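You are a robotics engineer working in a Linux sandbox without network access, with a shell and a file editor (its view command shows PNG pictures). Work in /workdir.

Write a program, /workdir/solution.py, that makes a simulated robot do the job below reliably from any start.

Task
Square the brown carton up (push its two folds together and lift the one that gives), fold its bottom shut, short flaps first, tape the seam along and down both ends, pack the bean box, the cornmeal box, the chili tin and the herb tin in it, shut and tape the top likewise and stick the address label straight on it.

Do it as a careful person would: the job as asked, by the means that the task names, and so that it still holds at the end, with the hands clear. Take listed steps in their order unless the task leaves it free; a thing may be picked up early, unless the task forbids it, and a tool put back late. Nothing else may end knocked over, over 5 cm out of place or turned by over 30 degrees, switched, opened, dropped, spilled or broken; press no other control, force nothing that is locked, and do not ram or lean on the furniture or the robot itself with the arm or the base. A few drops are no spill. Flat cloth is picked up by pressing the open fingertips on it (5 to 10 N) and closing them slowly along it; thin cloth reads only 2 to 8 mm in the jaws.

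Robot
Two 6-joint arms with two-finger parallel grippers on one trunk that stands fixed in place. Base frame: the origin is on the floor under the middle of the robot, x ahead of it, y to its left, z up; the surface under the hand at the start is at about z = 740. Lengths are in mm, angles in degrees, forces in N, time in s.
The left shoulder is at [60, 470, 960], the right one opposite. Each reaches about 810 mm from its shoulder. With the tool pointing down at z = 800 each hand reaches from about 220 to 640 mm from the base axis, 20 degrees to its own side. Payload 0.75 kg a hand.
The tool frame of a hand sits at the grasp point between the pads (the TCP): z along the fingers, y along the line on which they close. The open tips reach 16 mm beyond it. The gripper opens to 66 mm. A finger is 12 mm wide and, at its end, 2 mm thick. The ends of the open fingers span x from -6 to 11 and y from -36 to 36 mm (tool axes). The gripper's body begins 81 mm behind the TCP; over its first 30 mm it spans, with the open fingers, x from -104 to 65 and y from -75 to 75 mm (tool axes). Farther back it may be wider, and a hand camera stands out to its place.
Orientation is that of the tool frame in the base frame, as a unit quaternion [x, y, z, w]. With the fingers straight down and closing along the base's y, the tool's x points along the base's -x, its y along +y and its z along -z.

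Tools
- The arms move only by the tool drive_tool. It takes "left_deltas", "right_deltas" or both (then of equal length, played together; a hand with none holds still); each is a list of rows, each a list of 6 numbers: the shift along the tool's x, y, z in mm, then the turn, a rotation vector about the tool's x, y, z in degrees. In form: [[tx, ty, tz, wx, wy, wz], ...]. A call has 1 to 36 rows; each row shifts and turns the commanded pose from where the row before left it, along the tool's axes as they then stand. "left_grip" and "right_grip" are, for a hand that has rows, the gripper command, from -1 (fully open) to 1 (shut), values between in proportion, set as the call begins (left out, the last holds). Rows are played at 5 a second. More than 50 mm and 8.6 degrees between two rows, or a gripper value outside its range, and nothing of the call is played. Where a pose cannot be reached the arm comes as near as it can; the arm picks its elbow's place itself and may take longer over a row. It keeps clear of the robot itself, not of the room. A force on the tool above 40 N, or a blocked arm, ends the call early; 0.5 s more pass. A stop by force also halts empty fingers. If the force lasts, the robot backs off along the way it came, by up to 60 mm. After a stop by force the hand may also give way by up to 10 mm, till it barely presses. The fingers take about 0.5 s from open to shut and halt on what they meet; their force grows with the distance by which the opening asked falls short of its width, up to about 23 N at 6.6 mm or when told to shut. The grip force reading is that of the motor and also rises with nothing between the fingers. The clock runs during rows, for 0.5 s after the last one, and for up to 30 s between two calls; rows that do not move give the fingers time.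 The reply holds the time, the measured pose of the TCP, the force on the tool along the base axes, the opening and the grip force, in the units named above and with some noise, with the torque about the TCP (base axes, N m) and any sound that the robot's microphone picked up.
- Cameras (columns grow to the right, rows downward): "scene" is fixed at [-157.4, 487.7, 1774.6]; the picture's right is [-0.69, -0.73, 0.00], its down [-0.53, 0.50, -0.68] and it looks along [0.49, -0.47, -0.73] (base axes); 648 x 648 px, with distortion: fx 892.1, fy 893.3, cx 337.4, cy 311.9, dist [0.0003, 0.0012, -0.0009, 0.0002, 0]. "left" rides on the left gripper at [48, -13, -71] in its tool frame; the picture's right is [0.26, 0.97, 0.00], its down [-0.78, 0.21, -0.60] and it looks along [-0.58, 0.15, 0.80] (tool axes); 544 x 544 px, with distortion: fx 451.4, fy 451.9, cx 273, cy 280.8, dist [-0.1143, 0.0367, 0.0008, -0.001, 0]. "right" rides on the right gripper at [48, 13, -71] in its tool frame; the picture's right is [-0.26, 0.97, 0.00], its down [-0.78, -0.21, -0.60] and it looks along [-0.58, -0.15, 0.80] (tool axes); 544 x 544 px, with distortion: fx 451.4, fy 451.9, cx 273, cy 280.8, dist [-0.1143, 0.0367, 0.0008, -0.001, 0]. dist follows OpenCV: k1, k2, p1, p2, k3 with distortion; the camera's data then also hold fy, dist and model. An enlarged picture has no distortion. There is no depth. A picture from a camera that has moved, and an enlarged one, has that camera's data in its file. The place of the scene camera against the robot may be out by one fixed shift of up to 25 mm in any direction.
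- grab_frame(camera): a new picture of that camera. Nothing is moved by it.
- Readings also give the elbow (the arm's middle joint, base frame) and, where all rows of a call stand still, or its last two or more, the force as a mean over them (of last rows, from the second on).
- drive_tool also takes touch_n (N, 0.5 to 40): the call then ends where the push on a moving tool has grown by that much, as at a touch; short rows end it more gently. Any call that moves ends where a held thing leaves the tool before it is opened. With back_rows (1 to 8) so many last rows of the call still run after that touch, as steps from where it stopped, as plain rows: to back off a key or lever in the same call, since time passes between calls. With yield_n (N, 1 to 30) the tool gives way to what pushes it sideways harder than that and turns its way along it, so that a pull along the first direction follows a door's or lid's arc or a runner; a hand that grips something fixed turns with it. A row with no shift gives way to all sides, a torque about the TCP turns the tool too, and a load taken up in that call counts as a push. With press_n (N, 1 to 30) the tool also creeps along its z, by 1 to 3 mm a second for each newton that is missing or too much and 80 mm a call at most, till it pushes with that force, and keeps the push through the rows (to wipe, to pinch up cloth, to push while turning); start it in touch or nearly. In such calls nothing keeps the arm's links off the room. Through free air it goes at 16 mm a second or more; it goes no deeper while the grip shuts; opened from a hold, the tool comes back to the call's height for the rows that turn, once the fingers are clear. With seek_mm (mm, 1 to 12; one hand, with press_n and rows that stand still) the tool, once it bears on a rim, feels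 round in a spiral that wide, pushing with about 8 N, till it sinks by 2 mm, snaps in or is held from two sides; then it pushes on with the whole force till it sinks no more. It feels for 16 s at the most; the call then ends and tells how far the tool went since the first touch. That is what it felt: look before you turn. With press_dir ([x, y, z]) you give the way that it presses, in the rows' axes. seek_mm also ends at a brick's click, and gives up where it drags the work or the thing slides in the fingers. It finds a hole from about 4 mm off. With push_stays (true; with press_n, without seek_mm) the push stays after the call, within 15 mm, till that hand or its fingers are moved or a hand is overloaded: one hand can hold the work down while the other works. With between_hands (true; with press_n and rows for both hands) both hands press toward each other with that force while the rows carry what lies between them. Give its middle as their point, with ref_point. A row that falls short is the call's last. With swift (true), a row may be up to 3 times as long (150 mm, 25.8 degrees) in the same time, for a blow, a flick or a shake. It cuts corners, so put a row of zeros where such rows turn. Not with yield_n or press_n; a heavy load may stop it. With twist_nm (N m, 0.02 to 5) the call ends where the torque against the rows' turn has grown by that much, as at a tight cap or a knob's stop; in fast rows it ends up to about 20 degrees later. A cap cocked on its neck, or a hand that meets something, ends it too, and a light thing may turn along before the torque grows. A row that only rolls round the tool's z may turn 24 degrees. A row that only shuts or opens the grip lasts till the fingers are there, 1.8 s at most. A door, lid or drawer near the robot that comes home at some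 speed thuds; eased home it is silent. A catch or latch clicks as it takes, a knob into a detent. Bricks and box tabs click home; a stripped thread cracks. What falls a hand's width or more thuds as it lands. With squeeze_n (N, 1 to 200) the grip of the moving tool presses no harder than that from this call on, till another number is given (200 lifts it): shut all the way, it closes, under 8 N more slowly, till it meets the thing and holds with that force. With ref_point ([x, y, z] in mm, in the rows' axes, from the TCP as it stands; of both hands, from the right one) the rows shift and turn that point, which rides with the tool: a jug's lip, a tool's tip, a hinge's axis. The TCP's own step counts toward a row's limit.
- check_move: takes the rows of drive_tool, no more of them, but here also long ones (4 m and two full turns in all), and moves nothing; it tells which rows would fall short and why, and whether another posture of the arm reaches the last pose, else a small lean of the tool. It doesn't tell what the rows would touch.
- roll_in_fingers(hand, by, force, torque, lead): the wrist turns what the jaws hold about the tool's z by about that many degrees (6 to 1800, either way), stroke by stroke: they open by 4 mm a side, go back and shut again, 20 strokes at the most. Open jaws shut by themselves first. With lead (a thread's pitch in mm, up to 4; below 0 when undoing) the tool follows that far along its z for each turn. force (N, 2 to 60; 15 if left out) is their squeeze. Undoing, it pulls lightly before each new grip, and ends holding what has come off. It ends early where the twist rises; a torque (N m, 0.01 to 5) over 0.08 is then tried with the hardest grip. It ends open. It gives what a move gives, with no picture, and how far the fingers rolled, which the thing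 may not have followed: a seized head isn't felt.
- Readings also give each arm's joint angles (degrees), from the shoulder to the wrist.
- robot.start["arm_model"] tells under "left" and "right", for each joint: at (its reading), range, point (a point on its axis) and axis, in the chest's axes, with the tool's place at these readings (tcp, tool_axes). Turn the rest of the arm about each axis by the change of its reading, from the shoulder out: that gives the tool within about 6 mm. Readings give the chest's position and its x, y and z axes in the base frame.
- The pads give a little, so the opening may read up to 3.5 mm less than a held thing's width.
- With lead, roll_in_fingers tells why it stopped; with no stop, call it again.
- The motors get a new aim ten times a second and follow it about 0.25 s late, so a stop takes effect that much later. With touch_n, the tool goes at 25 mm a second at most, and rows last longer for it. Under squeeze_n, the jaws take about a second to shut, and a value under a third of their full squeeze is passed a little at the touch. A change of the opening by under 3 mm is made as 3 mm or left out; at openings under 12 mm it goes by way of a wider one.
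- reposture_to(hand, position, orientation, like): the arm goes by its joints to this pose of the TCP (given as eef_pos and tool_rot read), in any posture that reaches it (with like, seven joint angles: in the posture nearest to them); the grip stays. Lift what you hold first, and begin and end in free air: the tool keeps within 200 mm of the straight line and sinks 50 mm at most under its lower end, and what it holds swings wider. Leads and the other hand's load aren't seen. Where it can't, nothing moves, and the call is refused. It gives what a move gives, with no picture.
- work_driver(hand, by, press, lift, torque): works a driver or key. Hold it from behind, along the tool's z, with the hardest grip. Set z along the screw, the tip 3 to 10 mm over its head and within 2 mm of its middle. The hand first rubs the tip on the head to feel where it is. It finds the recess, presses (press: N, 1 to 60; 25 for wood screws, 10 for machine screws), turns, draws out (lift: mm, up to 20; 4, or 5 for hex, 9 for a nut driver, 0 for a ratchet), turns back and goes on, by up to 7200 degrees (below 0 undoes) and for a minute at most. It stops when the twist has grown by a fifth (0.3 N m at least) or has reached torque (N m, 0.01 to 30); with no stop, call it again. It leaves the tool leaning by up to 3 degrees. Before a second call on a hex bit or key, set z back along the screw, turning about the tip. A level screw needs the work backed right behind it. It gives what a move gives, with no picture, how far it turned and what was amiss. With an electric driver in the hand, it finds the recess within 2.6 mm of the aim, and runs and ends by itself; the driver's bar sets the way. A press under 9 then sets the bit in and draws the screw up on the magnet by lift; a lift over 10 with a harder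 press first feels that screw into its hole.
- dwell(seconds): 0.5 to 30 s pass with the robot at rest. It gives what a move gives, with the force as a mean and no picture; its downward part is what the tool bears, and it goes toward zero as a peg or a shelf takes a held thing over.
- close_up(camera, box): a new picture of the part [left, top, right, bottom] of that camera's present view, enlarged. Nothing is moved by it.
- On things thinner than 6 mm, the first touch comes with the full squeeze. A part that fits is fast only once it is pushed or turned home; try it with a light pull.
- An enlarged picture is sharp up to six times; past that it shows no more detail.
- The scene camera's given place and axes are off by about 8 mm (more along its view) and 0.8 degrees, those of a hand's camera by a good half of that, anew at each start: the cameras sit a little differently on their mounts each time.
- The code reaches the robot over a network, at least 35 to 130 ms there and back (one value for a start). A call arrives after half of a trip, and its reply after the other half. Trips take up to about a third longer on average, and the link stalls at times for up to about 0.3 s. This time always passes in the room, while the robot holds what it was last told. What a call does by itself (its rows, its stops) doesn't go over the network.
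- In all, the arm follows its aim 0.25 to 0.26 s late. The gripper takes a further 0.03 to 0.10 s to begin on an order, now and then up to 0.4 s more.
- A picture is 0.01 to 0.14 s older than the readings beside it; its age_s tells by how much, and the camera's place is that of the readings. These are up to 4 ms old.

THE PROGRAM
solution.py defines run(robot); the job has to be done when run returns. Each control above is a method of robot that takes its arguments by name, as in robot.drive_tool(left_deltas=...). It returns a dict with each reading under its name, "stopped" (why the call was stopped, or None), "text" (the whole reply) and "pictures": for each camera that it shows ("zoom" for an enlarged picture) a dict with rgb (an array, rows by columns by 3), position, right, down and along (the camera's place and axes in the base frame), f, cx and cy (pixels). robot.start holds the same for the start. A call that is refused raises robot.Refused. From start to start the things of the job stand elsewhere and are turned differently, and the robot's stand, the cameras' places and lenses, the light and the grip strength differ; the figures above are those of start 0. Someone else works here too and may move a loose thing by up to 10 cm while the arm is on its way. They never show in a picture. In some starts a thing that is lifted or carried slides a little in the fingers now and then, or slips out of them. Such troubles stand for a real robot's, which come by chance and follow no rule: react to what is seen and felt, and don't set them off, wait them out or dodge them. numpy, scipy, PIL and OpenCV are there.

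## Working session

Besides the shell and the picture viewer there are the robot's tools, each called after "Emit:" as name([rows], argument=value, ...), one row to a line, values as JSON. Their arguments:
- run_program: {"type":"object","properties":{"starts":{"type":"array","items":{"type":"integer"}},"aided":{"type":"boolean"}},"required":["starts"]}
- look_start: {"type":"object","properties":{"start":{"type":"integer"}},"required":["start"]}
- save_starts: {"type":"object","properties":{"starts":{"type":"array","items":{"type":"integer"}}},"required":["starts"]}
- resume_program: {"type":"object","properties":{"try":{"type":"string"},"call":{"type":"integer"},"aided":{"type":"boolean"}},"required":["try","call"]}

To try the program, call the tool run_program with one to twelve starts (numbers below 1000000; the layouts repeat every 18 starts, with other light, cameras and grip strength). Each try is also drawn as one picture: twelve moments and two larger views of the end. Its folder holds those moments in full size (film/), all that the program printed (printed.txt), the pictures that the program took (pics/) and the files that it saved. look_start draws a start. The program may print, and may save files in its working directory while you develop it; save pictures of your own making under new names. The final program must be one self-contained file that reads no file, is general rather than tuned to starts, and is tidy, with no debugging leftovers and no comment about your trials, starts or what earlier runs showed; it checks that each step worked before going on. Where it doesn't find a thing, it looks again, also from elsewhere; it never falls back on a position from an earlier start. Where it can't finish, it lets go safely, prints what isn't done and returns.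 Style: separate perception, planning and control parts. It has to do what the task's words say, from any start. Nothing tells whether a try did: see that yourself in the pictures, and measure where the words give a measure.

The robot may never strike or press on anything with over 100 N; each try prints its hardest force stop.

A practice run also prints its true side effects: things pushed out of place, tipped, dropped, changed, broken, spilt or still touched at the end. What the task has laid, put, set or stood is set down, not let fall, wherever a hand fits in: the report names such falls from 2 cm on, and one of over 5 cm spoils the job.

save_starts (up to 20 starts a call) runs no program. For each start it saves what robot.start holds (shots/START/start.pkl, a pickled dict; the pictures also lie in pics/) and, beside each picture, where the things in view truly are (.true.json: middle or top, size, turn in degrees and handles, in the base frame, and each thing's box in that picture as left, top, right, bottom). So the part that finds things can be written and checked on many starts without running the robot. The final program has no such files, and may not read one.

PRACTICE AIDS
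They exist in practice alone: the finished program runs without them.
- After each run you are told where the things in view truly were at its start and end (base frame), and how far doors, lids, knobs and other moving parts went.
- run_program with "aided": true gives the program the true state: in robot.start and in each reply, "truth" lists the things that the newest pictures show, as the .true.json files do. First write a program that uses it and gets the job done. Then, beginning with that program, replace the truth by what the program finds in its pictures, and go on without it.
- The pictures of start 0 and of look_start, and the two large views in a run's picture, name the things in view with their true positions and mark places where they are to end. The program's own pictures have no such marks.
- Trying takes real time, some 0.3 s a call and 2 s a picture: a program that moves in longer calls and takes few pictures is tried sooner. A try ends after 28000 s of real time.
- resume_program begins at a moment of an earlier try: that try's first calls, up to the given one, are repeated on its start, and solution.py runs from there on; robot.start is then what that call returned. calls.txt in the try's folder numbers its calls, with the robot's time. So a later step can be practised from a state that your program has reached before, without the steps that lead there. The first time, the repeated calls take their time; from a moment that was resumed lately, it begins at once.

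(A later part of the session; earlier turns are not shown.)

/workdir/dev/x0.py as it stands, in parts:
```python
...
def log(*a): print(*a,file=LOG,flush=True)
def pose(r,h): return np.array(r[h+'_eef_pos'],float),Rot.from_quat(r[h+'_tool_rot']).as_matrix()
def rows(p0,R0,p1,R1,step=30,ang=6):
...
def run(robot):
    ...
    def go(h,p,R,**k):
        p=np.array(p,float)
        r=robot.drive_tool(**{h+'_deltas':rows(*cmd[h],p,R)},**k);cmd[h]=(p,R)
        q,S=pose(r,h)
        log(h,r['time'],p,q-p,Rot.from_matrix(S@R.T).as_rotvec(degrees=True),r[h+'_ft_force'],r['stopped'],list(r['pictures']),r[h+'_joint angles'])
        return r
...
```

View /workdir/pics/a.jpg

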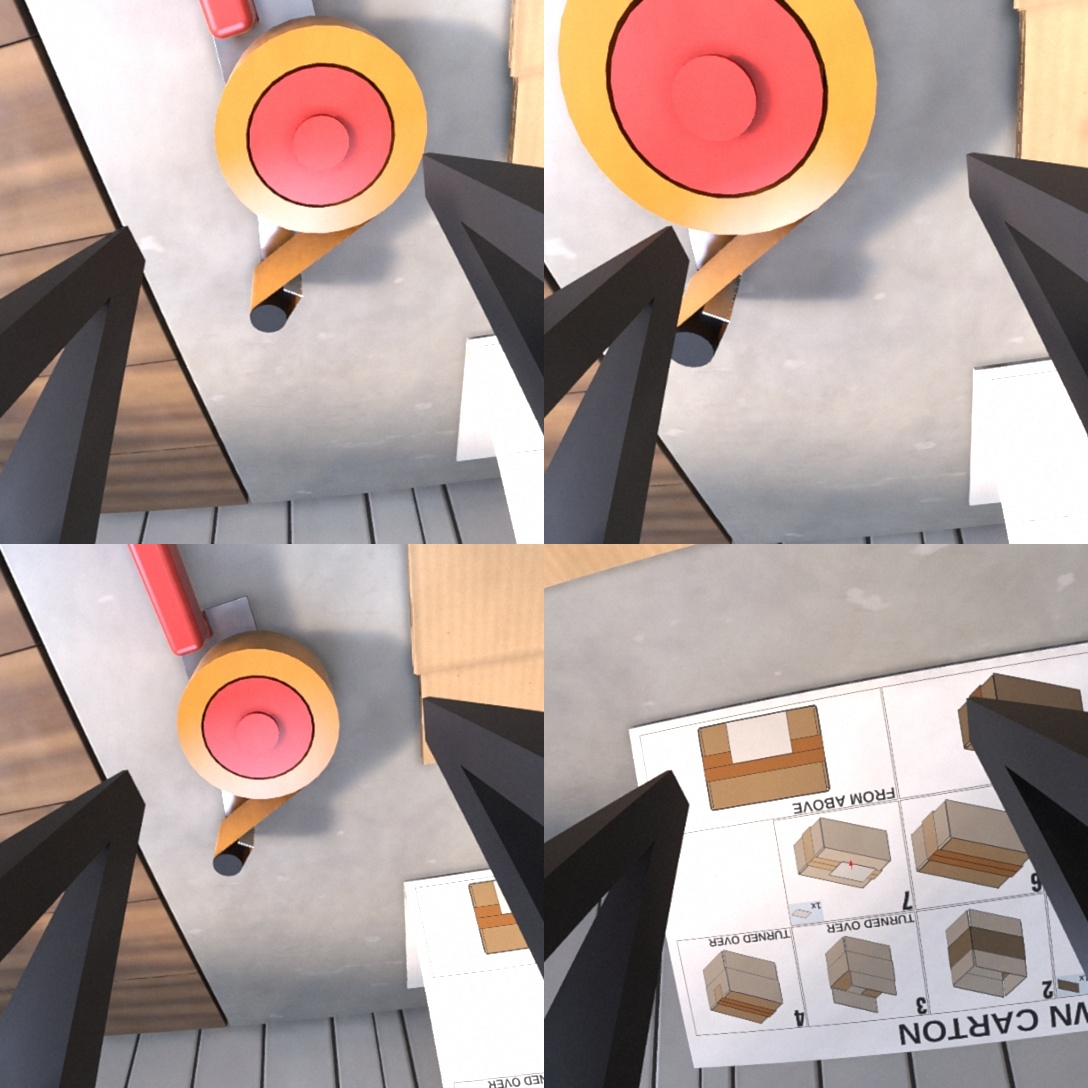

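```bash
cd /workdir; cat > dev/geo.py <<'E'
import numpy as np
import cv2
from scipy.spatial.transform import Rotation

X, Y, Z = np.eye(3)
HANDS = ("left", "right")


def vec(*a):
    return np.array(a, float)


def unit(v):
    v = np.asarray(v, float)
    return v / np.linalg.norm(v)


def wrap(a, period=360.0):
    return (a + period / 2) % period - period / 2


def rot(axis, degrees):
    return Rotation.from_rotvec(unit(axis) * degrees, degrees=True).as_matrix()


def rotvec(R):
    return Rotation.from_matrix(R).as_rotvec(degrees=True)


def from_rotvec(v):
    return Rotation.from_rotvec(np.array(v, float), degrees=True).as_matrix()


def axes(z, x=None, y=None):
    """Rotation whose z is given and whose x (or y) lies nearest to the hint."""
    z = unit(z)
    if x is None:
        x = np.cross(y, z)
    x = unit(np.asarray(x, float) - z * np.dot(x, z))
    return np.stack([x, np.cross(z, x), z], 1)


class Pose:
    """A rigid frame: origin p and axes R."""

    def __init__(self, p=(0, 0, 0), R=None):
        self.p = np.array(p, float)
        self.R = np.eye(3) if R is None else np.array(R, float)

    def __matmul__(self, other):
        if isinstance(other, Pose):
            return Pose(self.p + self.R @ other.p, self.R @ other.R)
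        return np.asarray(other, float) @ self.R.T + self.p

    def inv(self):
        return Pose(-self.R.T @ self.p, self.R.T)

    def moved(self, shift):
        return Pose(self.p + shift, self.R)

    def ahead(self, distance):
        return self.moved(self.R[:, 2] * distance)

    def turned(self, axis, degrees, about=None):
        about = self.p if about is None else about
        T = rot(axis, degrees)
        return Pose(about + T @ (self.p - about), T @ self.R)

    def blend(self, other, t):
        return Pose(self.p + t * (other.p - self.p), self.R @ from_rotvec(t * rotvec(self.R.T @ other.R)))

    def gap(self, other):
        return np.linalg.norm(other.p - self.p), np.linalg.norm(rotvec(self.R.T @ other.R))

    @property
    def yaw(self):
        return np.degrees(np.arctan2(self.R[1, 0], self.R[0, 0]))


def level(x, y, z, yaw):
    return Pose((x, y, z), rot(Z, yaw))


class View:
    """A picture with the camera that took it."""

    def __init__(self, picture):
        self.rgb = np.ascontiguousarray(picture["rgb"])
        self.pose = Pose(picture["position"], axes(picture["along"], x=picture["right"]))
        self.K = np.array([[picture["f"], 0, picture["cx"]], [0, picture.get("fy", picture["f"]), picture["cy"]], [0, 0, 1.0]])
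        self.dist = np.array(picture.get("dist", np.zeros(5)), float)
        self.size = self.rgb.shape[0]

    def project(self, points):
        q = self.pose.inv() @ np.asarray(points, float)
        depth = np.maximum(q[..., 2], 1e-3)
        x, y = q[..., 0] / depth, q[..., 1] / depth
        k1, k2, p1, p2, _ = self.dist
        r2 = np.minimum(x * x + y * y, 2.0)
        gain = 1 + k1 * r2 + k2 * r2 * r2
        u = x * gain + 2 * p1 * x * y + p2 * (r2 + 2 * x * x)
        v = y * gain + p1 * (r2 + 2 * y * y) + 2 * p2 * x * y
        return np.stack([self.K[0, 0] * u + self.K[0, 2], self.K[1, 1] * v + self.K[1, 2]], -1)

    def rays(self, pixels):
        pixels = np.asarray(pixels, float)
        n = cv2.undistortPoints(pixels.reshape(-1, 1, 2), self.K, self.dist).reshape(-1, 2)
        d = np.c_[n, np.ones(len(n))] @ self.pose.R.T
        return (d / np.linalg.norm(d, axis=1, keepdims=True)).reshape(pixels.shape[:-1] + (3,))

    def at_height(self, pixels, z):
        d = self.rays(pixels)
        return self.pose.p + d * ((z - self.pose.p[2]) / d[..., 2:3])
E
cat > dev/kin.py <<'E'
from geo import *
SHOULDER = {"left": vec(60, 470, 960), "right": vec(60, -470, 960)}
UPPER, FORE, TOOL, CRANK = 305.9, 300.0, 200.0, 11.3
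LIMITS = np.array([[-175, 175], [-104, 70], [2, 178], [-175, 175], [-105, 126], [-175, 175]], float)

def fk(hand, q):
    s = 1 if hand == "right" else -1
    R = rot(Z, s * q[0]); p = SHOULDER[hand]
    elbow = p + R @ rot(Y, q[1] + CRANK) @ Z * UPPER
    R = R @ rot(Y, q[1] + q[2] - 90)
    wrist = elbow + R @ X * FORE
    R = R @ rot(X, s * q[3]) @ rot(Y, q[4]) @ rot(X, s * q[5])
    R = R @ rot(Y, 90)
    return Pose(wrist + R @ Z * TOOL, R), elbow, wrist

def ik(hand, T):
    """Both wrist branches for the elbow-up posture; [] where out of reach."""
    s = 1 if hand == "right" else -1
    w = T.p - T.R[:, 2] * TOOL - SHOULDER[hand]
    d = np.linalg.norm(w)
    if d > UPPER + FORE - 0.5 or d < 60: return []
    yaw = np.degrees(np.arctan2(w[1], w[0]))
    lean = np.degrees(np.arctan2(np.hypot(w[0], w[1]), w[2]))
    a = np.degrees(np.arccos((UPPER**2 + d*d - FORE**2) / (2 * UPPER * d)))
    b = np.degrees(np.arccos((FORE**2 + d*d - UPPER**2) / (2 * FORE * d)))
    q1 = lean - a - CRANK; q2 = lean + b - q1
    M = (rot(Z, yaw) @ rot(Y, q1 + q2 - 90)).T @ T.R @ rot(Y, -90)
    out = []
    for sg in (1, -1):
        q4 = sg * np.degrees(np.arccos(np.clip(M[0, 0], -1, 1)))
        q3 = np.degrees(np.arctan2(sg * M[1, 0], -sg * M[2, 0]))
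        q5 = np.degrees(np.arctan2(sg * M[0, 1], sg * M[0, 2]))
        out.append(vec(s * yaw, q1, q2, s * q3, q4, s * q5))
    return out

def slack(q): return np.minimum(q - LIMITS[:, 0], LIMITS[:, 1] - q).min()
E
cd dev; python3 -c "
from kin import *
np.set_printoptions(precision=2,suppress=True)
for h,q in [('right',[41.6, 12.3, 99.2, -21.8, 50.6, 53.0]),('left',[52.28, 19.03, 66.16, 0.02, 96.13, 52.07]),('right',[52.44, 19.22,75.07, 0.04, 86.98, 52.11])]:
    T,e,w=fk(h,q);print(T.p,T.R.T.ravel(),e,w,ik(h,T))
"
cat > /workdir/dev/dv.py <<'E'
from kin import *
import pickle, os, sys, traceback
np.set_printoptions(precision=1,suppress=True,linewidth=220)
LOG=None
def log(*a):
    global LOG
    if LOG is None: LOG=open('log.txt','a')
    print(*a,file=LOG,flush=True)
DOWN=axes(-Z,x=-X)
def trace(start,goals,step=30,ang=6):
    out=[]
    for g in goals:
        d,a=start.gap(g); n=max(1,int(np.ceil(max(d/step,a/ang))))
        out+=[start.blend(g,(i+1)/n) for i in range(n)]; start=g
    return out
class Rig:
    def __init__(s,robot,cmd=None):
        s.robot=robot; s.r=robot.start; s.n=0; s.calls=0
        s.cmd=cmd or {h:s.pose(h) for h in HANDS}; s.truth={}; s.hist={}
        s.note(robot.start)
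    def note(s,r):
        for t in r.get('truth') or []: s.truth[t['name']]=t
    def pose(s,h): return Pose(s.r[h+'_eef_pos'],Rotation.from_quat(s.r[h+'_tool_rot']).as_matrix())
    def q(s,h): return np.delete(np.array(s.r[h+'_joint angles'],float),2)
    def force(s,h): return np.array(s.r.get(h+'_mean force',s.r[h+'_ft_force']),float)
    def done(s):
        s.calls+=1; s.hist[s.calls]=dict(s.cmd); pickle.dump(s.hist,open('hist.pkl','wb'))
    def play(s,paths,grip=None,**k):
        n=max(map(len,paths.values()))
        paths={h:p+[p[-1]]*(n-len(p)) for h,p in paths.items()}
        for i in range(0,n,36):
            a=dict(k)
            for h,p in paths.items():
                rows=[];c=s.cmd[h]
                for g in p[i:i+36]:
                    d=c.inv()@g; rows.append([*map(float,d.p),*map(float,rotvec(d.R))]);c=g
                a[h+'_deltas']=rows; s.cmd[h]=c
                if grip and h in grip: a[h+'_grip']=grip[h]
            s.r=r=s.robot.drive_tool(**a); s.note(r)
            for h in paths:
                m=s.pose(h)
                log(f"#{s.calls+1} t{r['time']} {h[0]} at",m.p,'err',m.p-s.cmd[h].p,rotvec(m.R@s.cmd[h].R.T),'F',s.force(h),'op',r[h+'_opening'],'q',s.q(h).round())
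            extra={x:r[x] for x in r if x not in('text','time','truth','pictures') and not x.startswith(('left_','right_','chest','left joints','right joints')) and r[x] is not None}
            if extra: log('   ',extra)
            if r['stopped']:
                for h in paths: s.cmd[h]=s.pose(h)
                s.done(); return False
            s.done()
        return True
    def go(s,left=None,right=None,step=30,ang=6,hold=0,**k):
        P={}
        for h,g in(('left',left),('right',right)):
            if g is not None:
                P[h]=trace(s.cmd[h],g if isinstance(g,list) else [g],step,ang); P[h]+=[P[h][-1]]*hold
        return s.play(P,**k)
    def grip(s,h,v,rows=3,**k): return s.play({h:[s.cmd[h]]*rows},grip={h:v},**k)
    def repost(s,h,T,like=None):
        a={} if like is None else dict(like=[float(x) for x in np.insert(like,2,0)])
        s.r=s.robot.reposture_to(hand=h,position=T.p.tolist(),orientation=Rotation.from_matrix(T.R).as_quat().tolist(),**a)
        s.cmd[h]=T; m=s.pose(h); log(f'#{s.calls+1} repost',h,m.p-T.p,s.q(h).round(),s.r['stopped']); s.done()
    def look(s,cam='scene',name=None,box=None):
        r=s.robot.close_up(camera=cam,box=box) if box else s.robot.grab_frame(camera=cam)
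        s.note(r); p=r['pictures']['zoom' if box else cam]; s.n+=1
        name=f'v{s.n:02d}_{name or cam}'
        cv2.imwrite(name+'.png',p['rgb'][:,:,::-1]); pickle.dump(dict(pic=p,truth=r.get('truth'),r={k:v for k,v in s.r.items() if k!='pictures'},cam=cam),open(name+'.pkl','wb'))
        s.done(); return View(p)
    def carton(s):
        t=s.truth.get('brown carton',{})
        log('   carton',t.get('centre'),t.get('yaw'),t.get('tilt'),'in',s.truth.get('brown carton inside',{}).get('top'),{k[13:].replace(' flap','').replace('bottom','b').replace('top','t'):v['now'] for k,v in s.truth.items() if 'now' in v})
def look_at(h,target,direction,dist,xhint):
    """tool pose so that the hand camera looks along direction at target"""
    sg=1 if h=='right' else -1
    C=Pose((48,13*sg,-71),axes((-.58,-.15*sg,.80),x=(-.26*sg,.97,0)))
    d=unit(direction)
    return Pose(np.array(target)-d*dist,axes(d,y=xhint))@C.inv()
E
cat > /workdir/dev/mont.py <<'E'
import sys,glob,cv2,numpy as np
# usage: mont.py cols size files...
cols=int(sys.argv[1]);size=int(sys.argv[2]);fs=sys.argv[3:]
ims=[]
for f in fs:
    im=cv2.imread(f);im=cv2.resize(im,(size,size),interpolation=cv2.INTER_AREA if im.shape[0]>size else cv2.INTER_CUBIC)
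    cv2.putText(im,f.split('/')[-1][:-4],(3,16),0,.55,(0,0,255),2);ims.append(im)
while len(ims)%cols: ims.append(np.zeros_like(ims[0]))
cv2.imwrite('/workdir/pics/a.jpg',np.vstack([np.hstack(ims[i:i+cols]) for i in range(0,len(ims),cols)]),[1,90])
E
cat > /workdir/solution.py <<'E'
import sys
sys.path.insert(0,'/workdir/dev')
def run(robot):
    import exp
    exp.run(robot)
E
cat > /workdir/dev/exp.py <<'E'
from dv import *
def run(robot):
    g=Rig(robot)
    c=vec(440,-490,770)
    for i,(d,xh,dist) in enumerate([((0,0,-1),X,380),((0,0,-1),X,230),((.5,-.6,-1),X,300),((.5,.6,-1),X,300),((1,0,-1),X,300)]):
        T=look_at('right',c,d,dist,xh); log(T.p,ik('right',T))
        g.go(right=T); g.look('right')
        log([ (t['name'],t) for t in g.truth.values() if 'carton' not in t['name'] and t['name'] not in('bean box','cornmeal box','chili tin','herb tin','address label','label feeder','leaflet','wooden tray')])
    c=vec(535,-490,770)
    for i,(d,xh,dist) in enumerate([((0,0,-1),X,200),((.3,-1,-.8),X,200)]):
        T=look_at('right',c,d,dist,xh); log(T.p,ik('right',T))
        g.go(right=T); g.look('right',box=[172,180,372,380])
    g.go(right=Pose((560,-400,900),DOWN),grip={'right':1})
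    g.go(right=Pose((560,-400,790),DOWN))
    g.go(right=Pose((560,-400,720),DOWN),step=10,touch_n=4)
    log(g.r['text'])
    g.grip('right',1); g.grip('right',1)
    g.go(right=g.cmd['right'].moved(Z*30))
    g.go(right=g.cmd['right'].moved(-Z*60),step=10)
    g.go(right=g.cmd['right'].moved(Z*60),step=10)
    g.go(right=g.cmd['right'].moved(-Z*36),step=10)
    g.go(right=g.cmd['right'].moved(-Z*20),step=10,touch_n=2)
    g.grip('right',1)
    g.go(right=g.cmd['right'].moved(Z*30))
E
```

```text
[ 447.41 -202.79  950.33] [-0.9   0.   -0.44  0.    1.    0.    0.44  0.   -0.9 ] [ 151.58 -388.69 1240.32] [ 360.31 -203.37 1130.36] [array([ 41.6,  12.3,  99.2, -21.8,  50.6,  53. ]), array([  41.6,   12.3,   99.2,  158.2,  -50.6, -127. ])]
[ 334.53  114.94 1049.24] [-1.    0.    0.01  0.    1.    0.02 -0.01  0.02 -1.  ] [ 154.51  347.81 1224.03] [ 337.4   111.34 1249.19] [array([52.28, 19.03, 66.16,  0.02, 96.13, 52.07]), array([  52.28,   19.03,   66.16, -179.98,  -96.13, -127.93])]
[ 334.25 -113.13 1001.13] [-1.   -0.01  0.01 -0.01  1.   -0.02 -0.01 -0.02 -1.  ] [ 154.7  -346.85 1223.52] [ 337.06 -109.7  1201.08] [array([52.44, 19.22, 75.07,  0.04, 86.98, 52.11]), array([  52.44,   19.22,   75.07, -179.96,  -86.98, -127.89])]
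```

Emit:
run_program(starts=[11], aided=true)

```text
start 11: the program ran to its end; ended at 35 s after 26 calls; force stops 1, the hardest at 44 N; side effects: none; picture: runs/004_start11/film.png
truly, at the start (base frame, mm): brown carton middle [372.0, -107.0, 742.0], turned -90.0 degrees; bean box middle [430.0, 91.0, 760.0], turned -176.0 degrees; brown carton inside top [327.0, -107.0, 818.0], turned -90.0 degrees; cornmeal box middle [554.0, 62.0, 760.0], turned -156.0 degrees; chili tin middle [297.0, 93.0, 760.0], turned 0.0 degrees; herb tin middle [383.0, 175.0, 760.0], turned -113.0 degrees; address label middle [502.0, 193.0, 815.0], turned -90.0 degrees; label feeder middle [528.0, 193.0, 777.0], turned -90.0 degrees; brown carton left bottom flap middle [287.0, -72.0, 748.0], turned to 0.0 degrees (shut 90.0, open 0.0); brown carton left wall middle [372.0, -72.0, 748.0], turned to 2.0 degrees (shut 90.0, open 0.0); brown carton front bottom flap middle [283.0, -107.0, 742.0], turned to 0.0 degrees (shut 90.0, open 0.0); brown carton back wall middle [372.0, -257.0, 751.0], turned to 178.0 degrees (shut 90.0, open 0.0); brown carton back bottom flap middle [283.0, -257.0, 751.0], turned to 0.0 degrees (shut 90.0, open 0.0); brown carton left top flap middle [457.0, -72.0, 748.0], turned to 0.0 degrees (shut 90.0, open 0.0); brown carton front top flap middle [461.0, -107.0, 742.0], turned to 0.0 degrees (shut 90.0, open 0.0); wooden tray middle [347.0, 440.0, 752.0], turned -90.0 degrees
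truly, at the end (base frame, mm): brown carton middle [372.0, -107.0, 742.0], turned -90.0 degrees; bean box middle [430.0, 91.0, 760.0], turned -176.0 degrees; brown carton inside top [327.0, -107.0, 818.0], turned -90.0 degrees; cornmeal box middle [554.0, 62.0, 760.0], turned -156.0 degrees; chili tin middle [297.0, 93.0, 760.0], turned 0.0 degrees; herb tin middle [383.0, 175.0, 760.0], turned -113.0 degrees; address label middle [502.0, 193.0, 815.0], turned -90.0 degrees; brown carton back top flap middle [461.0, -257.0, 751.0], turned to 0.0 degrees (shut 90.0, open 0.0); red tape gun middle [391.0, -495.0, 769.0], turned 5.0 degrees; label feeder middle [528.0, 193.0, 777.0], turned -90.0 degrees; brown carton back wall middle [372.0, -257.0, 751.0], turned to 178.0 degrees (shut 90.0, open 0.0); leaflet middle [731.0, -172.0, 873.0], turned -90.0 degrees; brown carton front top flap middle [461.0, -107.0, 742.0], turned to 0.0 degrees (shut 90.0, open 0.0); brown carton back bottom flap middle [283.0, -257.0, 751.0], turned to 0.0 degrees (shut 90.0, open 0.0); wooden tray middle [347.0, 440.0, 752.0], turned -90.0 degrees; brown carton left top flap middle [457.0, -72.0, 748.0], turned to 0.0 degrees (shut 90.0, open 0.0)
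truly, parts that move: brown carton left bottom flap turns from 90 (shut) to 0 (open) degrees: 0 at the start, 0 to 0 on the way, 0 at the end; brown carton left wall turns from 90 (shut) to 0 (open) degrees: 2 at the start, 2 to 2 on the way, 2 at the end; brown carton front bottom flap turns from 90 (shut) to 0 (open) degrees: 0 at the start, 0 to 0 on the way, 0 at the end; brown carton back wall turns from 90 (shut) to 0 (open) degrees: 178 at the start, 178 to 178 on the way, 178 at the end; brown carton back bottom flap turns from 90 (shut) to 0 (open) degrees: 0 at the start, 0 to 0 on the way, 0 at the end; brown carton left top flap turns from 90 (shut) to 0 (open) degrees: 0 at the start, 0 to 0 on the way, 0 at the end; brown carton front top flap turns from 90 (shut) to 0 (open) degrees: 0 at the start, 0 to 0 on the way, 0 at the end; brown carton back top flap turns from 90 (shut) to 0 (open) degrees: 0 at the start, 0 to 0 on the way, 0 at the end
```

```bash
cd /workdir/runs/004_start11; grep -v -e '^left_' -e '^chest' -e '^\[(' log.txt | cut -c1-260; grep '^\[(' log.txt | head -1; python3 ../../dev/mont.py 3 544 v0[1-7]*.png
```

```text
[ 437.2 -490.6 1063.4] [array([ -2.3,  29.3,  54.7,  -2.2, 132.8, -18.1]), array([  -2.3,   29.3,   54.7,  177.8, -132.8,  161.9])]
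#1 t3.3 r at [ 424.5 -453.  1055.3] err [-12.7  37.6  -8.1] [ 0.6 -3.7 -1.7] F [-6.8 -0.3 -2.3] op 66.1 q [  2.  23.  64.   2. 125. -11.]
    {'right hand out of reach, approached as far as the arm can': 'row 12 (row 12: joint 5 at its end (1 is at the shoulder); short by 10.0 mm and 1.0 degrees)'}
[ 437.2 -490.6  913.4] [array([ -2.3,  33.6,  76.6,  -1.7, 106.7, -17.1]), array([  -2.3,   33.6,   76.6,  178.3, -106.7,  162.9])]
#3 t4.9 r at [ 437.2 -452.4  910.1] err [-0.  38.2 -3.3] [ 0.5 -4.4 -1.7] F [ 0.6 -0.3  2.4] op 66.1 q [  2.  31.  80.   2. 101. -12.]
[ 353.4 -390.2  937.5] [array([ 27.9,  11.6, 105.8, -19.6,  90.7,  21.6]), array([  27.9,   11.6,  105.8,  160.4,  -90.7, -158.4])]
#5 t7.0 r at [ 353.5 -350.3  922.4] err [  0.1  39.9 -15.1] [ 0.3 -3.2 -1.3] F [ 2.2  2.  -0.4] op 66.1 q [ 33.  15. 104. -18.  89.  29.]
[ 353.4 -590.8  936.9] [array([-32.9,  14.9, 100.8,  16.8,  93.3, -54.9]), array([ -32.9,   14.9,  100.8, -163.2,  -93.3,  125.1])]
#7 t9.9 r at [ 344.7 -547.8  921.7] err [ -8.7  43.  -15.2] [ 0.6 -3.5 -1.6] F [-3.5  1.5 -0.3] op 66.1 q [-29.  10. 111.  21.  85. -54.]
[ 287.2 -490.6  918.9] [array([ -5.7, -23.5, 141.7,   0.7,  53.6, -20.9]), array([  -5.7,  -23.5,  141.7, -179.3,  -53.6,  159.1])]
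#9 t11.9 r at [ 286.5 -449.3  901.9] err [ -0.7  41.3 -17. ] [ 0.8 -3.7 -1.2] F [ 2.8  0.3 -0.3] op 66.1 q [  6. -24. 146.  -1.  46.  -7.]
[ 532.2 -490.6  883.4] [array([ -1.9,  61.7,  29.5,  -1.7, 125.6, -17.3]), array([  -1.9,   61.7,   29.5,  178.3, -125.6,  162.7])]
#11 t14.4 r at [ 530.7 -452.9  881.7] err [-1.5 37.7 -1.7] [ 0.5 -3.7 -1.2] F [-7.8  0.  -0.7] op 66.1 q [  1.  56.  40.   2. 117. -12.]
[ 506.5 -404.7  839. ] [array([ 21.6,  58.9,  52.8, -34.2, 112.5,  18. ]), array([  21.6,   58.9,   52.8,  145.8, -112.5, -162. ])]
#13 t16.9 r at [ 510.3 -367.8  835.7] err [ 3.8 36.9 -3.3] [ 1.  -3.3 -1.1] F [-7.5 -4.   1.1] op 66.1 q [ 25.  62.  45. -32. 115.  21.]
#15 t19.5 r at [ 559.5 -365.3  890.7] err [-0.5 34.7 -9.3] [-0.2 -2.5 -1.6] F [ 6.1  2.  -0.6] op 0.0 q [12. 34. 73. -1. 71. 14.]
#16 t20.9 r at [ 569.9 -363.1  795.1] err [ 9.9 36.9  5.1] [ 0.5 -4.  -1.5] F [0.3 0.4 0.9] op 0.0 q [12. 42. 77. -0. 57. 14.]
#17 t23.4 r at [ 568.2 -363.5  757.4] err [ 8.2 36.5 37.4] [ 0.3 -3.3 -1.5] F [-1.4 -0.6  0.3] op 0.0 q [12. 46. 77. -0. 53. 14.]
    {'stopped': "stopped in row 5 (right hand): the force on the tool changed by as much as was asked; the commanded pose now lies on the row's line, as far along as the tool got", 'stopped in row 5 (right hand)': "the force on the tool changed by as much as w
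time: 23.4
right_eef_pos: [568.2, -363.5, 757.4]
right_tool_rot: [0.013, 0.999, 0.003, 0.029]
right_ft_force: [-1.4, -0.6, 0.3]
right_moment: [0.0, -0.03, -0.02]
right_opening: 0.0
right_grip_force: 25.0
right_joint angles: [12.0, 46.5, 0.0, 77.2, -0.5, 53.0, 13.7]
right_elbow: [312.9, -416.1, 1123.0]
right joints allow a turn about the tool's z of: [160.0, -180.0]
stopped in row 5 (right hand): the force on the tool changed by as much as was asked; the commanded pose now lies on the row's line, as far along as the tool got
#18 t24.5 r at [ 568.2 -363.5  757.4] err [0. 0. 0.] [0.  0.1 0. ] F [-0.1  0.1  0.2] op 0.0 q [12. 46. 77. -0. 53. 14.]
#19 t25.7 r at [ 568.2 -363.5  757.4] err [0. 0. 0.] [0.  0.1 0. ] F [-0.1 -0.   0.1] op 0.0 q [12. 46. 77. -0. 53. 14.]
#20 t26.5 r at [ 564.1 -364.6  774.8] err [ -4.1  -1.1 -12.6] [-0.2  1.4 -0. ] F [-0.3  0.3 -1.9] op 0.0 q [12. 44. 77. -0. 56. 14.]
#21 t28.7 r at [ 570.6 -365.5  757.4] err [ 2.4 -2.  30. ] [-0.1 -0.5 -0. ] F [-2.3 -0.8  0.5] op 0.0 q [12. 46. 77. -1. 53. 14.]
    {'stopped': 'stopped in row 6 (right hand): the force on the tool passed its limit at 44 N (the readings are from after the stop); the commanded pose is now the measured one', 'stops so far': '1, the hardest at 44 N', 'stopped in row 6 (right hand)': 'the 
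#22 t30.5 r at [ 566.6 -366.   805.2] err [ -4.   -0.5 -12.2] [-0.2  1.2 -0. ] F [-0.1 -0.5 -2.3] op 0.0 q [12. 42. 76. -1. 60. 14.]
    {'stops so far': '1, the hardest at 44 N'}
#23 t31.9 r at [ 574.4 -364.3  788.3] err [3.8 1.2 6.9] [ 0.3 -1.1  0. ] F [ 0.8 -0.5  0.5] op 0.0 q [12. 43. 77. -1. 55. 14.]
    {'stops so far': '1, the hardest at 44 N'}
#24 t33.2 r at [ 574.1 -364.   766.2] err [3.5 1.5 4.8] [ 0.2 -0.8  0. ] F [-1.2  0.1  1.3] op 0.0 q [12. 46. 77. -1. 53. 14.]
    {'stops so far': '1, the hardest at 44 N'}
#25 t34.4 r at [ 574.  -363.9  766. ] err [3.4 1.6 4.6] [ 0.2 -0.8  0. ] F [-0.9 -0.6  1.4] op 0.0 q [12. 46. 77. -1. 53. 14.]
    {'stops so far': '1, the hardest at 44 N'}
#26 t35.2 r at [ 568.4 -365.2  780.3] err [ -2.2   0.3 -11.1] [-0.1  0.8 -0. ] F [ 3.1  0.1 -2.6] op 0.0 q [12. 44. 77. -1. 56. 14.]
    {'stops so far': '1, the hardest at 44 N'}
[('red tape gun', {'name': 'red tape gun', 'centre': [391.0, -495.0, 769.0], 'size': [307.0, 125.0, 58.0], 'yaw': 5.0, 'tilt': 0, 'foot_top_z': [740.0, 798.0], 'handles': [[299.0, -521.0, 769.0]]})]
```

View /workdir/pics/a.jpg

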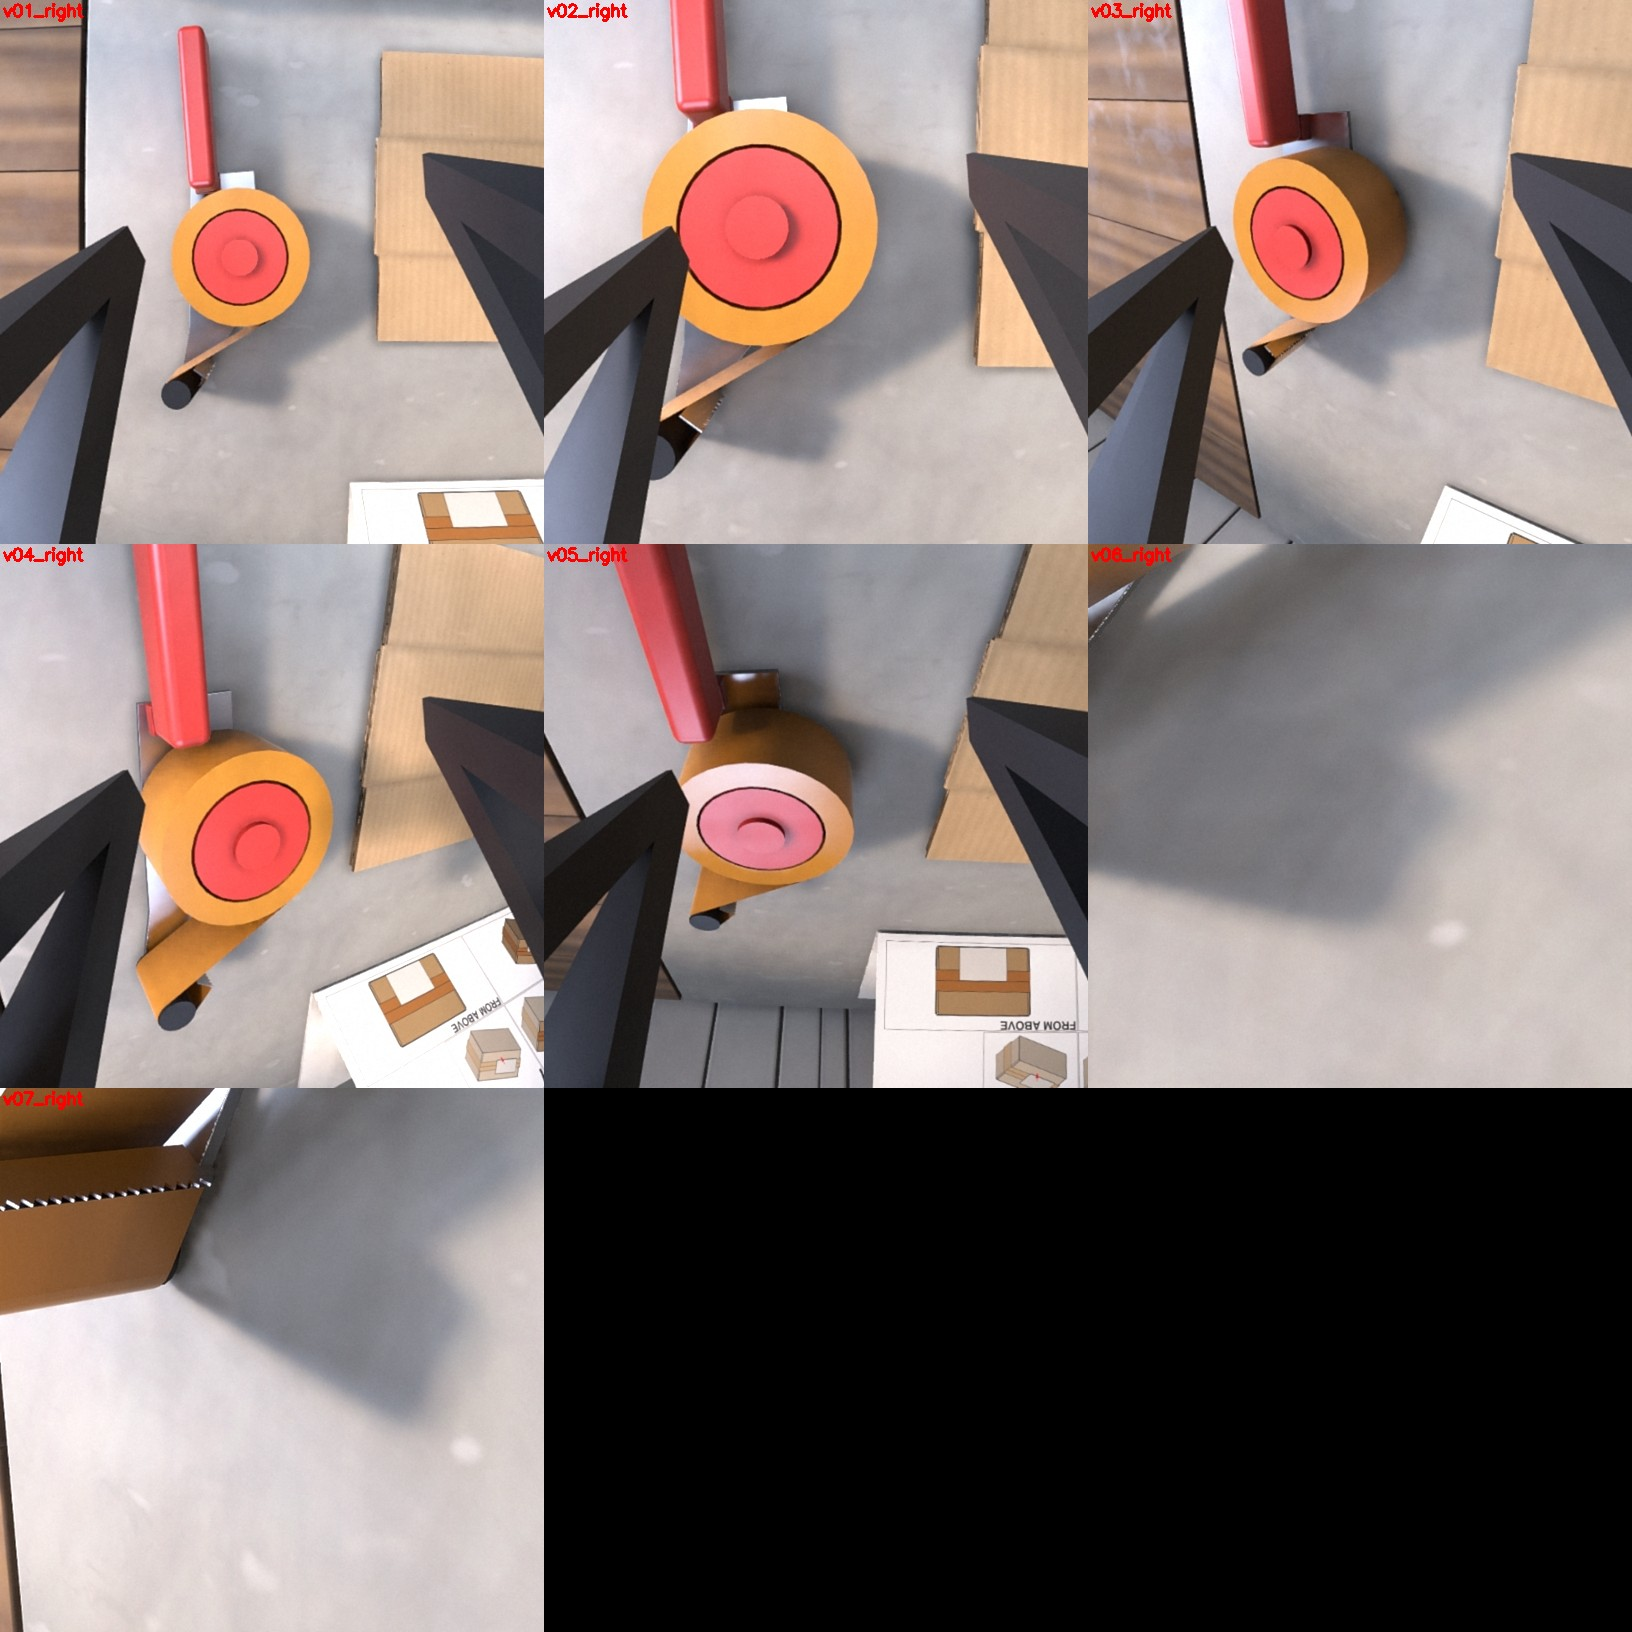

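```bash
cd /workdir; cat >> dev/dv.py <<'E'

def jpath(h,q0,q1,step=38,ang=7):
    n=1
    while True:
        P=[fk(h,q0+(q1-q0)*i/n)[0] for i in range(n+1)]
        if all(a.gap(b)[0]<=step and a.gap(b)[1]<=ang for a,b in zip(P,P[1:])): return P[1:]
        n+=1
def near(h,T,q):
    S=[x for x in ik(h,T) if slack(x)>0]
    return min(S,key=lambda x:np.abs(x-q).sum()) if S else None
E
sed -i "s/if x not in('text','time','truth','pictures') and/if x not in('text','time','truth','pictures','stops so far') and not x.startswith('stopped in') and/" dev/dv.py
cat > /workdir/dev/exp.py <<'E'
from dv import *
def run(robot):
    g=Rig(robot)
    g.look('scene',box=[320,448,648,648])
    g.look('scene',box=[500,480,610,590])
    g.look('scene',box=[350,550,460,648])
    rng=np.random.default_rng(0); data=[]
    for i in range(40):
        P={}
        for h,sg in(('left',1),('right',-1)):
            while 1:
                R=from_rotvec(rng.normal(0,22,3))@DOWN
                T=Pose((rng.uniform(300,520),sg*rng.uniform(130,400),rng.uniform(920,1020)),R)
                if i%4==3: T=g.cmd[h].moved(rng.normal(0,10,3))
                P[h]=trace(g.cmd[h],[T],35,7)
                qs=[near(h,p,g.q(h)) for p in P[h]]
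                if all(q is not None and slack(q)>8 and q[4]>20 for q in qs): break
        q0={h:g.q(h) for h in HANDS}
        g.play(P)
        for h in HANDS: data.append((h,q0[h],[near(h,p,g.q(h)) for p in P[h]],near(h,g.pose(h),g.q(h)),g.force(h),g.r[h+'_moment']))
    pickle.dump(data,open('fric.pkl','wb'))
E
```

```text
(no output)
```

Emit:
run_program(starts=[4])

```text
start 4: the program ran to its end; ended at 85 s after 43 calls; force stops 0; side effects: none; picture: runs/005_start4/film.png
truly, at the start (base frame, mm): bean box middle [255.0, -3.0, 760.0], turned -8.0 degrees; brown carton inside top [307.0, -214.0, 818.0], turned -90.0 degrees; cornmeal box middle [392.0, -54.0, 760.0], turned 1.0 degrees; chili tin middle [574.0, -107.0, 760.0], turned -88.0 degrees; herb tin middle [253.0, 78.0, 760.0], turned 3.0 degrees; address label middle [557.0, 100.0, 815.0], turned -95.0 degrees; brown carton left wall middle [352.0, -179.0, 748.0], turned to 2.0 degrees (shut 90.0, open 0.0); brown carton left top flap middle [437.0, -180.0, 748.0], turned to 0.0 degrees (shut 90.0, open 0.0); brown carton left bottom flap middle [267.0, -179.0, 748.0], turned to 0.0 degrees (shut 90.0, open 0.0); brown carton front top flap middle [441.0, -215.0, 742.0], turned to 0.0 degrees (shut 90.0, open 0.0); brown carton front bottom flap middle [263.0, -214.0, 742.0], turned to 0.0 degrees (shut 90.0, open 0.0); brown carton back wall middle [352.0, -364.0, 751.0], turned to 178.0 degrees (shut 90.0, open 0.0); label feeder middle [583.0, 98.0, 777.0], turned -95.0 degrees; brown carton back top flap middle [440.0, -365.0, 751.0], turned to 0.0 degrees (shut 90.0, open 0.0); brown carton back bottom flap middle [263.0, -364.0, 751.0], turned to 0.0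 degrees (shut 90.0, open 0.0); wooden tray middle [347.0, 340.0, 752.0], turned -90.0 degrees
truly, at the end (base frame, mm): bean box middle [255.0, -3.0, 760.0], turned -8.0 degrees; cornmeal box middle [392.0, -54.0, 760.0], turned 1.0 degrees; chili tin middle [574.0, -107.0, 760.0], turned -88.0 degrees; herb tin middle [253.0, 78.0, 760.0], turned 3.0 degrees; address label middle [557.0, 100.0, 815.0], turned -95.0 degrees; brown carton back wall middle [352.0, -364.0, 751.0], turned to 178.0 degrees (shut 90.0, open 0.0); brown carton back bottom flap middle [263.0, -364.0, 751.0], turned to 0.0 degrees (shut 90.0, open 0.0); brown carton right wall middle [351.0, -400.0, 744.0], turned to 2.0 degrees (shut 90.0, open 0.0); brown carton right bottom flap middle [266.0, -399.0, 744.0], turned to -0.0 degrees (shut 90.0, open 0.0); brown carton front bottom flap middle [263.0, -214.0, 742.0], turned to 0.0 degrees (shut 90.0, open 0.0); brown carton back top flap middle [440.0, -365.0, 751.0], turned to 0.0 degrees (shut 90.0, open 0.0); brown carton left wall middle [352.0, -179.0, 748.0], turned to 2.0 degrees (shut 90.0, open 0.0); brown carton left bottom flap middle [267.0, -179.0, 748.0], turned to 0.0 degrees (shut 90.0, open 0.0); wooden tray middle [347.0, 340.0, 752.0], turned -90.0 degrees; brown carton right top flap middle [436.0, -400.0, 744.0], turned to -0.0 degrees (shut 90.0, open 0.0); brown carton front top flap middle [441.0, -215.0, 742.0], turned to 0.0 degrees (shut 90.0, open 0.0)
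truly, parts that move: brown carton left wall turns from 90 (shut) to 0 (open) degrees: 2 at the start, 2 to 2 on the way, 2 at the end; brown carton left top flap turns from 90 (shut) to 0 (open) degrees: 0 at the start, 0 to 0 on the way, 0 at the end; brown carton left bottom flap turns from 90 (shut) to 0 (open) degrees: 0 at the start, 0 to 0 on the way, 0 at the end; brown carton front top flap turns from 90 (shut) to 0 (open) degrees: 0 at the start, 0 to 0 on the way, 0 at the end; brown carton front bottom flap turns from 90 (shut) to 0 (open) degrees: 0 at the start, 0 to 0 on the way, 0 at the end; brown carton back wall turns from 90 (shut) to 0 (open) degrees: 178 at the start, 178 to 178 on the way, 178 at the end; brown carton back top flap turns from 90 (shut) to 0 (open) degrees: 0 at the start, 0 to 0 on the way, 0 at the end; brown carton back bottom flap turns from 90 (shut) to 0 (open) degrees: 0 at the start, 0 to 0 on the way, 0 at the end
```

```bash
cd /workdir/runs/005_start4; python3 ../../dev/mont.py 3 648 v0*.png; PYTHONPATH=../../dev python3 -c "
from dv import *
np.set_printoptions(precision=2)
D=pickle.load(open('fric.pkl','rb'))
for h in HANDS:
    E=[];S=[];Q=[]
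    for hh,q0,qs,qm,F,M in D:
        if hh!=h: continue
        qs=[q0]+qs
        E.append(qm-qs[-1]);S.append(qs[-1]-qs[max(0,len(qs)-4)]);Q.append(qm)
    E=np.array(E);S=np.array(S)
    for j in range(6):
        p=S[:,j]>3;n=S[:,j]<-3
        print(h,j,'pos %.2f %.2f neg %.2f %.2f'%(E[p,j].mean(),E[p,j].std(),E[n,j].mean(),E[n,j].std()),p.sum(),n.sum())
"
```

```text
Traceback (most recent call last):
  File "<string>", line 2, in <module>
    from dv import *
  File "/workdir/dev/dv.py", line 1, in <module>
    from kin import *
  File "/workdir/dev/kin.py", line 1, in <module>
    from geo import *
  File "/workdir/dev/geo.py", line 2, in <module>
    import cv2
ModuleNotFoundError: No module named 'cv2'
```

View /workdir/pics/a.jpg

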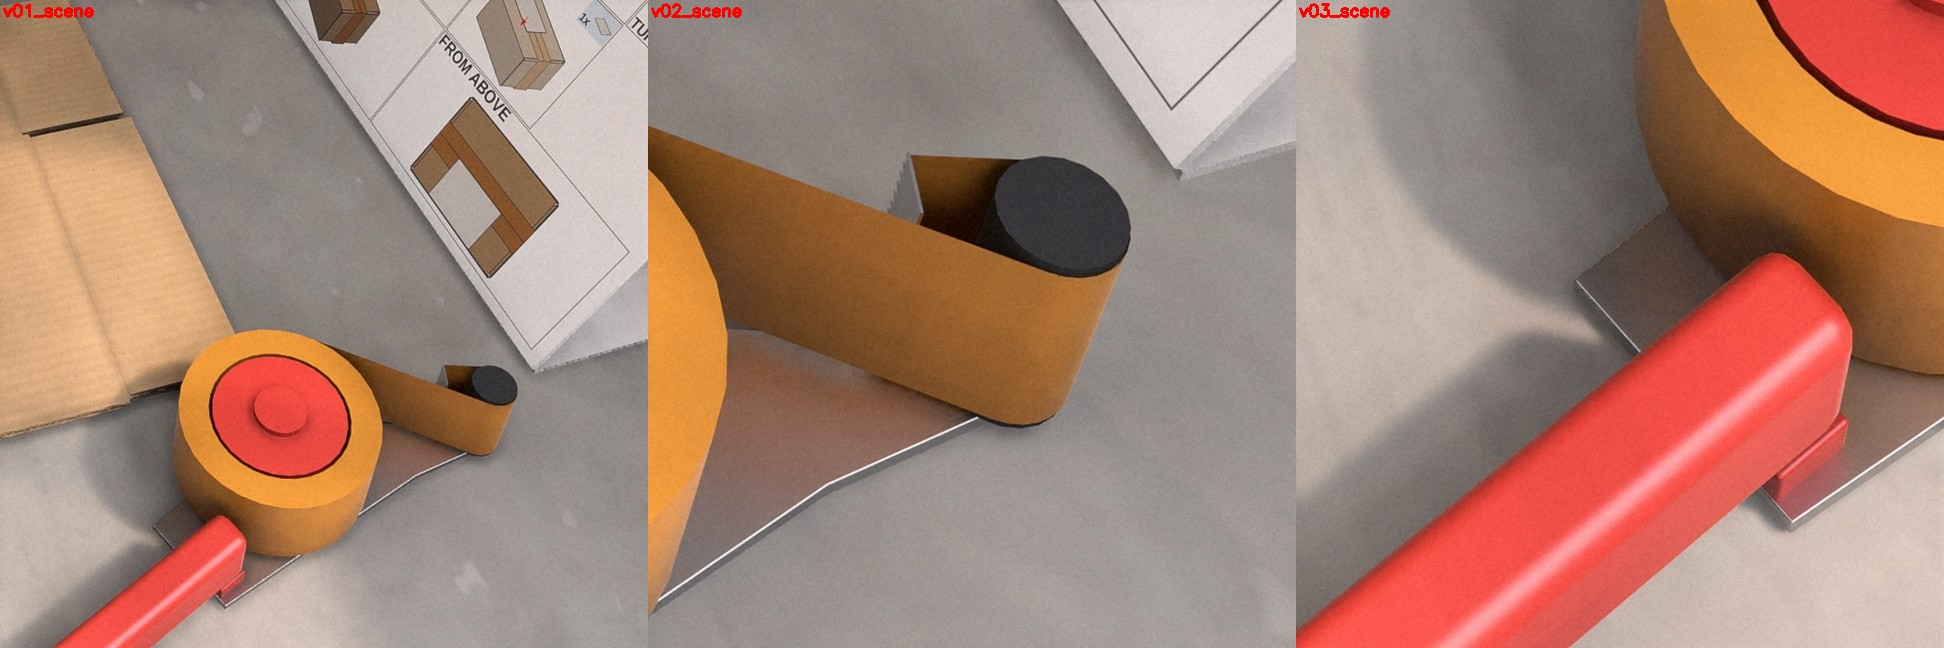

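```bash
cd /workdir; echo $PYTHONPATH; cat > py <<'E'
#!/bin/bash
PYTHONPATH=$PYTHONPATH:/workdir/dev exec python3 "$@"
E
chmod +x py; cd runs/005_start4; ../../py -c "
from dv import *
np.set_printoptions(precision=1)
D=pickle.load(open('fric.pkl','rb'))
for h in HANDS:
    E=[];S=[];Q=[]
    for hh,q0,qs,qm,F,M in D:
        if hh!=h: continue
        qs=[q0]+qs
        E.append(qm-qs[-1]);S.append(qs[-1]-qs[max(0,len(qs)-4)]);Q.append(qm)
    E=np.array(E);S=np.array(S)
    for j in range(6):
        p=S[:,j]>3;n=S[:,j]<-3
        print(h,j,'pos %.2f %.2f neg %.2f %.2f'%(E[p,j].mean(),E[p,j].std(),E[n,j].mean(),E[n,j].std()),p.sum(),n.sum())
L=lambda f:View(pickle.load(open(f,'rb'))['pic'])
a,b,c=L('v01_scene.pkl'),L('v02_scene.pkl'),L('v03_scene.pkl')
print('roll top',a.at_height([[179,400],[383,430],[265,329],[295,506]],795))
print('hub',a.at_height([[210,402],[351,430],[272,354],[290,478]],796),'knob',a.at_height([[253,406],[307,414]],798))
print('roller',b.at_height([[1062-648,216],[994-648,207],[1131-648,226]],795),'blade',b.at_height([[910-648,153],[923-648,218]],793))
print('plate',c.at_height([[1577-1296,283],[1792-1296,521]],743),b.at_height([[828-648,485]],743))
os.chdir('../004_start11')
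a=L('v01_right.pkl')
print('roll',a.at_height([[240,257],[171,257],[310,257]],795),'roller',a.at_height([[176,394]],795),'handle',a.at_height([[178,27],[203,27],[191,190],[216,188]],785))
"
```

```text
left 0 pos -0.36 0.14 neg 0.13 0.14 9 14
left 1 pos -0.32 0.39 neg 0.53 0.27 16 9
left 2 pos -0.40 0.25 neg 0.63 0.69 14 17
left 3 pos 0.33 0.31 neg 0.81 0.35 14 13
left 4 pos -0.30 0.42 neg 0.01 0.23 18 9
left 5 pos -0.37 0.26 neg 0.11 0.27 13 15
right 0 pos -0.27 0.13 neg 0.02 0.11 11 7
right 1 pos -0.38 0.17 neg 0.55 0.23 17 12
right 2 pos -0.40 0.19 neg 0.69 0.20 14 14
right 3 pos 0.33 0.18 neg 0.61 0.41 8 15
right 4 pos -0.26 0.18 neg 0.21 0.21 14 12
right 5 pos -0.48 0.37 neg 0.02 0.24 15 11
roll top [[ 421.4 -480.4  795. ]
 [ 520.6 -527.5  795. ]
 [ 485.8 -449.8  795. ]
 [ 456.6 -554.9  795. ]]
hub [[ 437.  -486.8  796. ]
 [ 503.5 -523.4  796. ]
 [ 482.3 -467.3  796. ]
 [ 460.3 -540.4  796. ]] knob [[ 457.9 -496.7  798. ]
 [ 484.1 -509.2  798. ]]
roller [[ 593.3 -519.   795. ]
 [ 582.1 -513.9  795. ]
 [ 604.5 -524.4  795. ]] blade [[ 574.1 -497.9  793. ]
 [ 569.2 -511.3  793. ]]
plate [[ 395.8 -519.   743. ]
 [ 417.1 -570.6  743. ]] [[ 548.9 -531.   743. ]]
roll [[ 423.3 -477.   795. ]
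 [ 421.8 -530.3  795. ]
 [ 424.7 -423.1  795. ]] roller [[ 529.8 -531.1  795. ]] handle [[ 238.7 -522.1  785. ]
 [ 239.6 -502.2  785. ]
 [ 369.5 -514.8  785. ]
 [ 368.6 -495.   785. ]]
```

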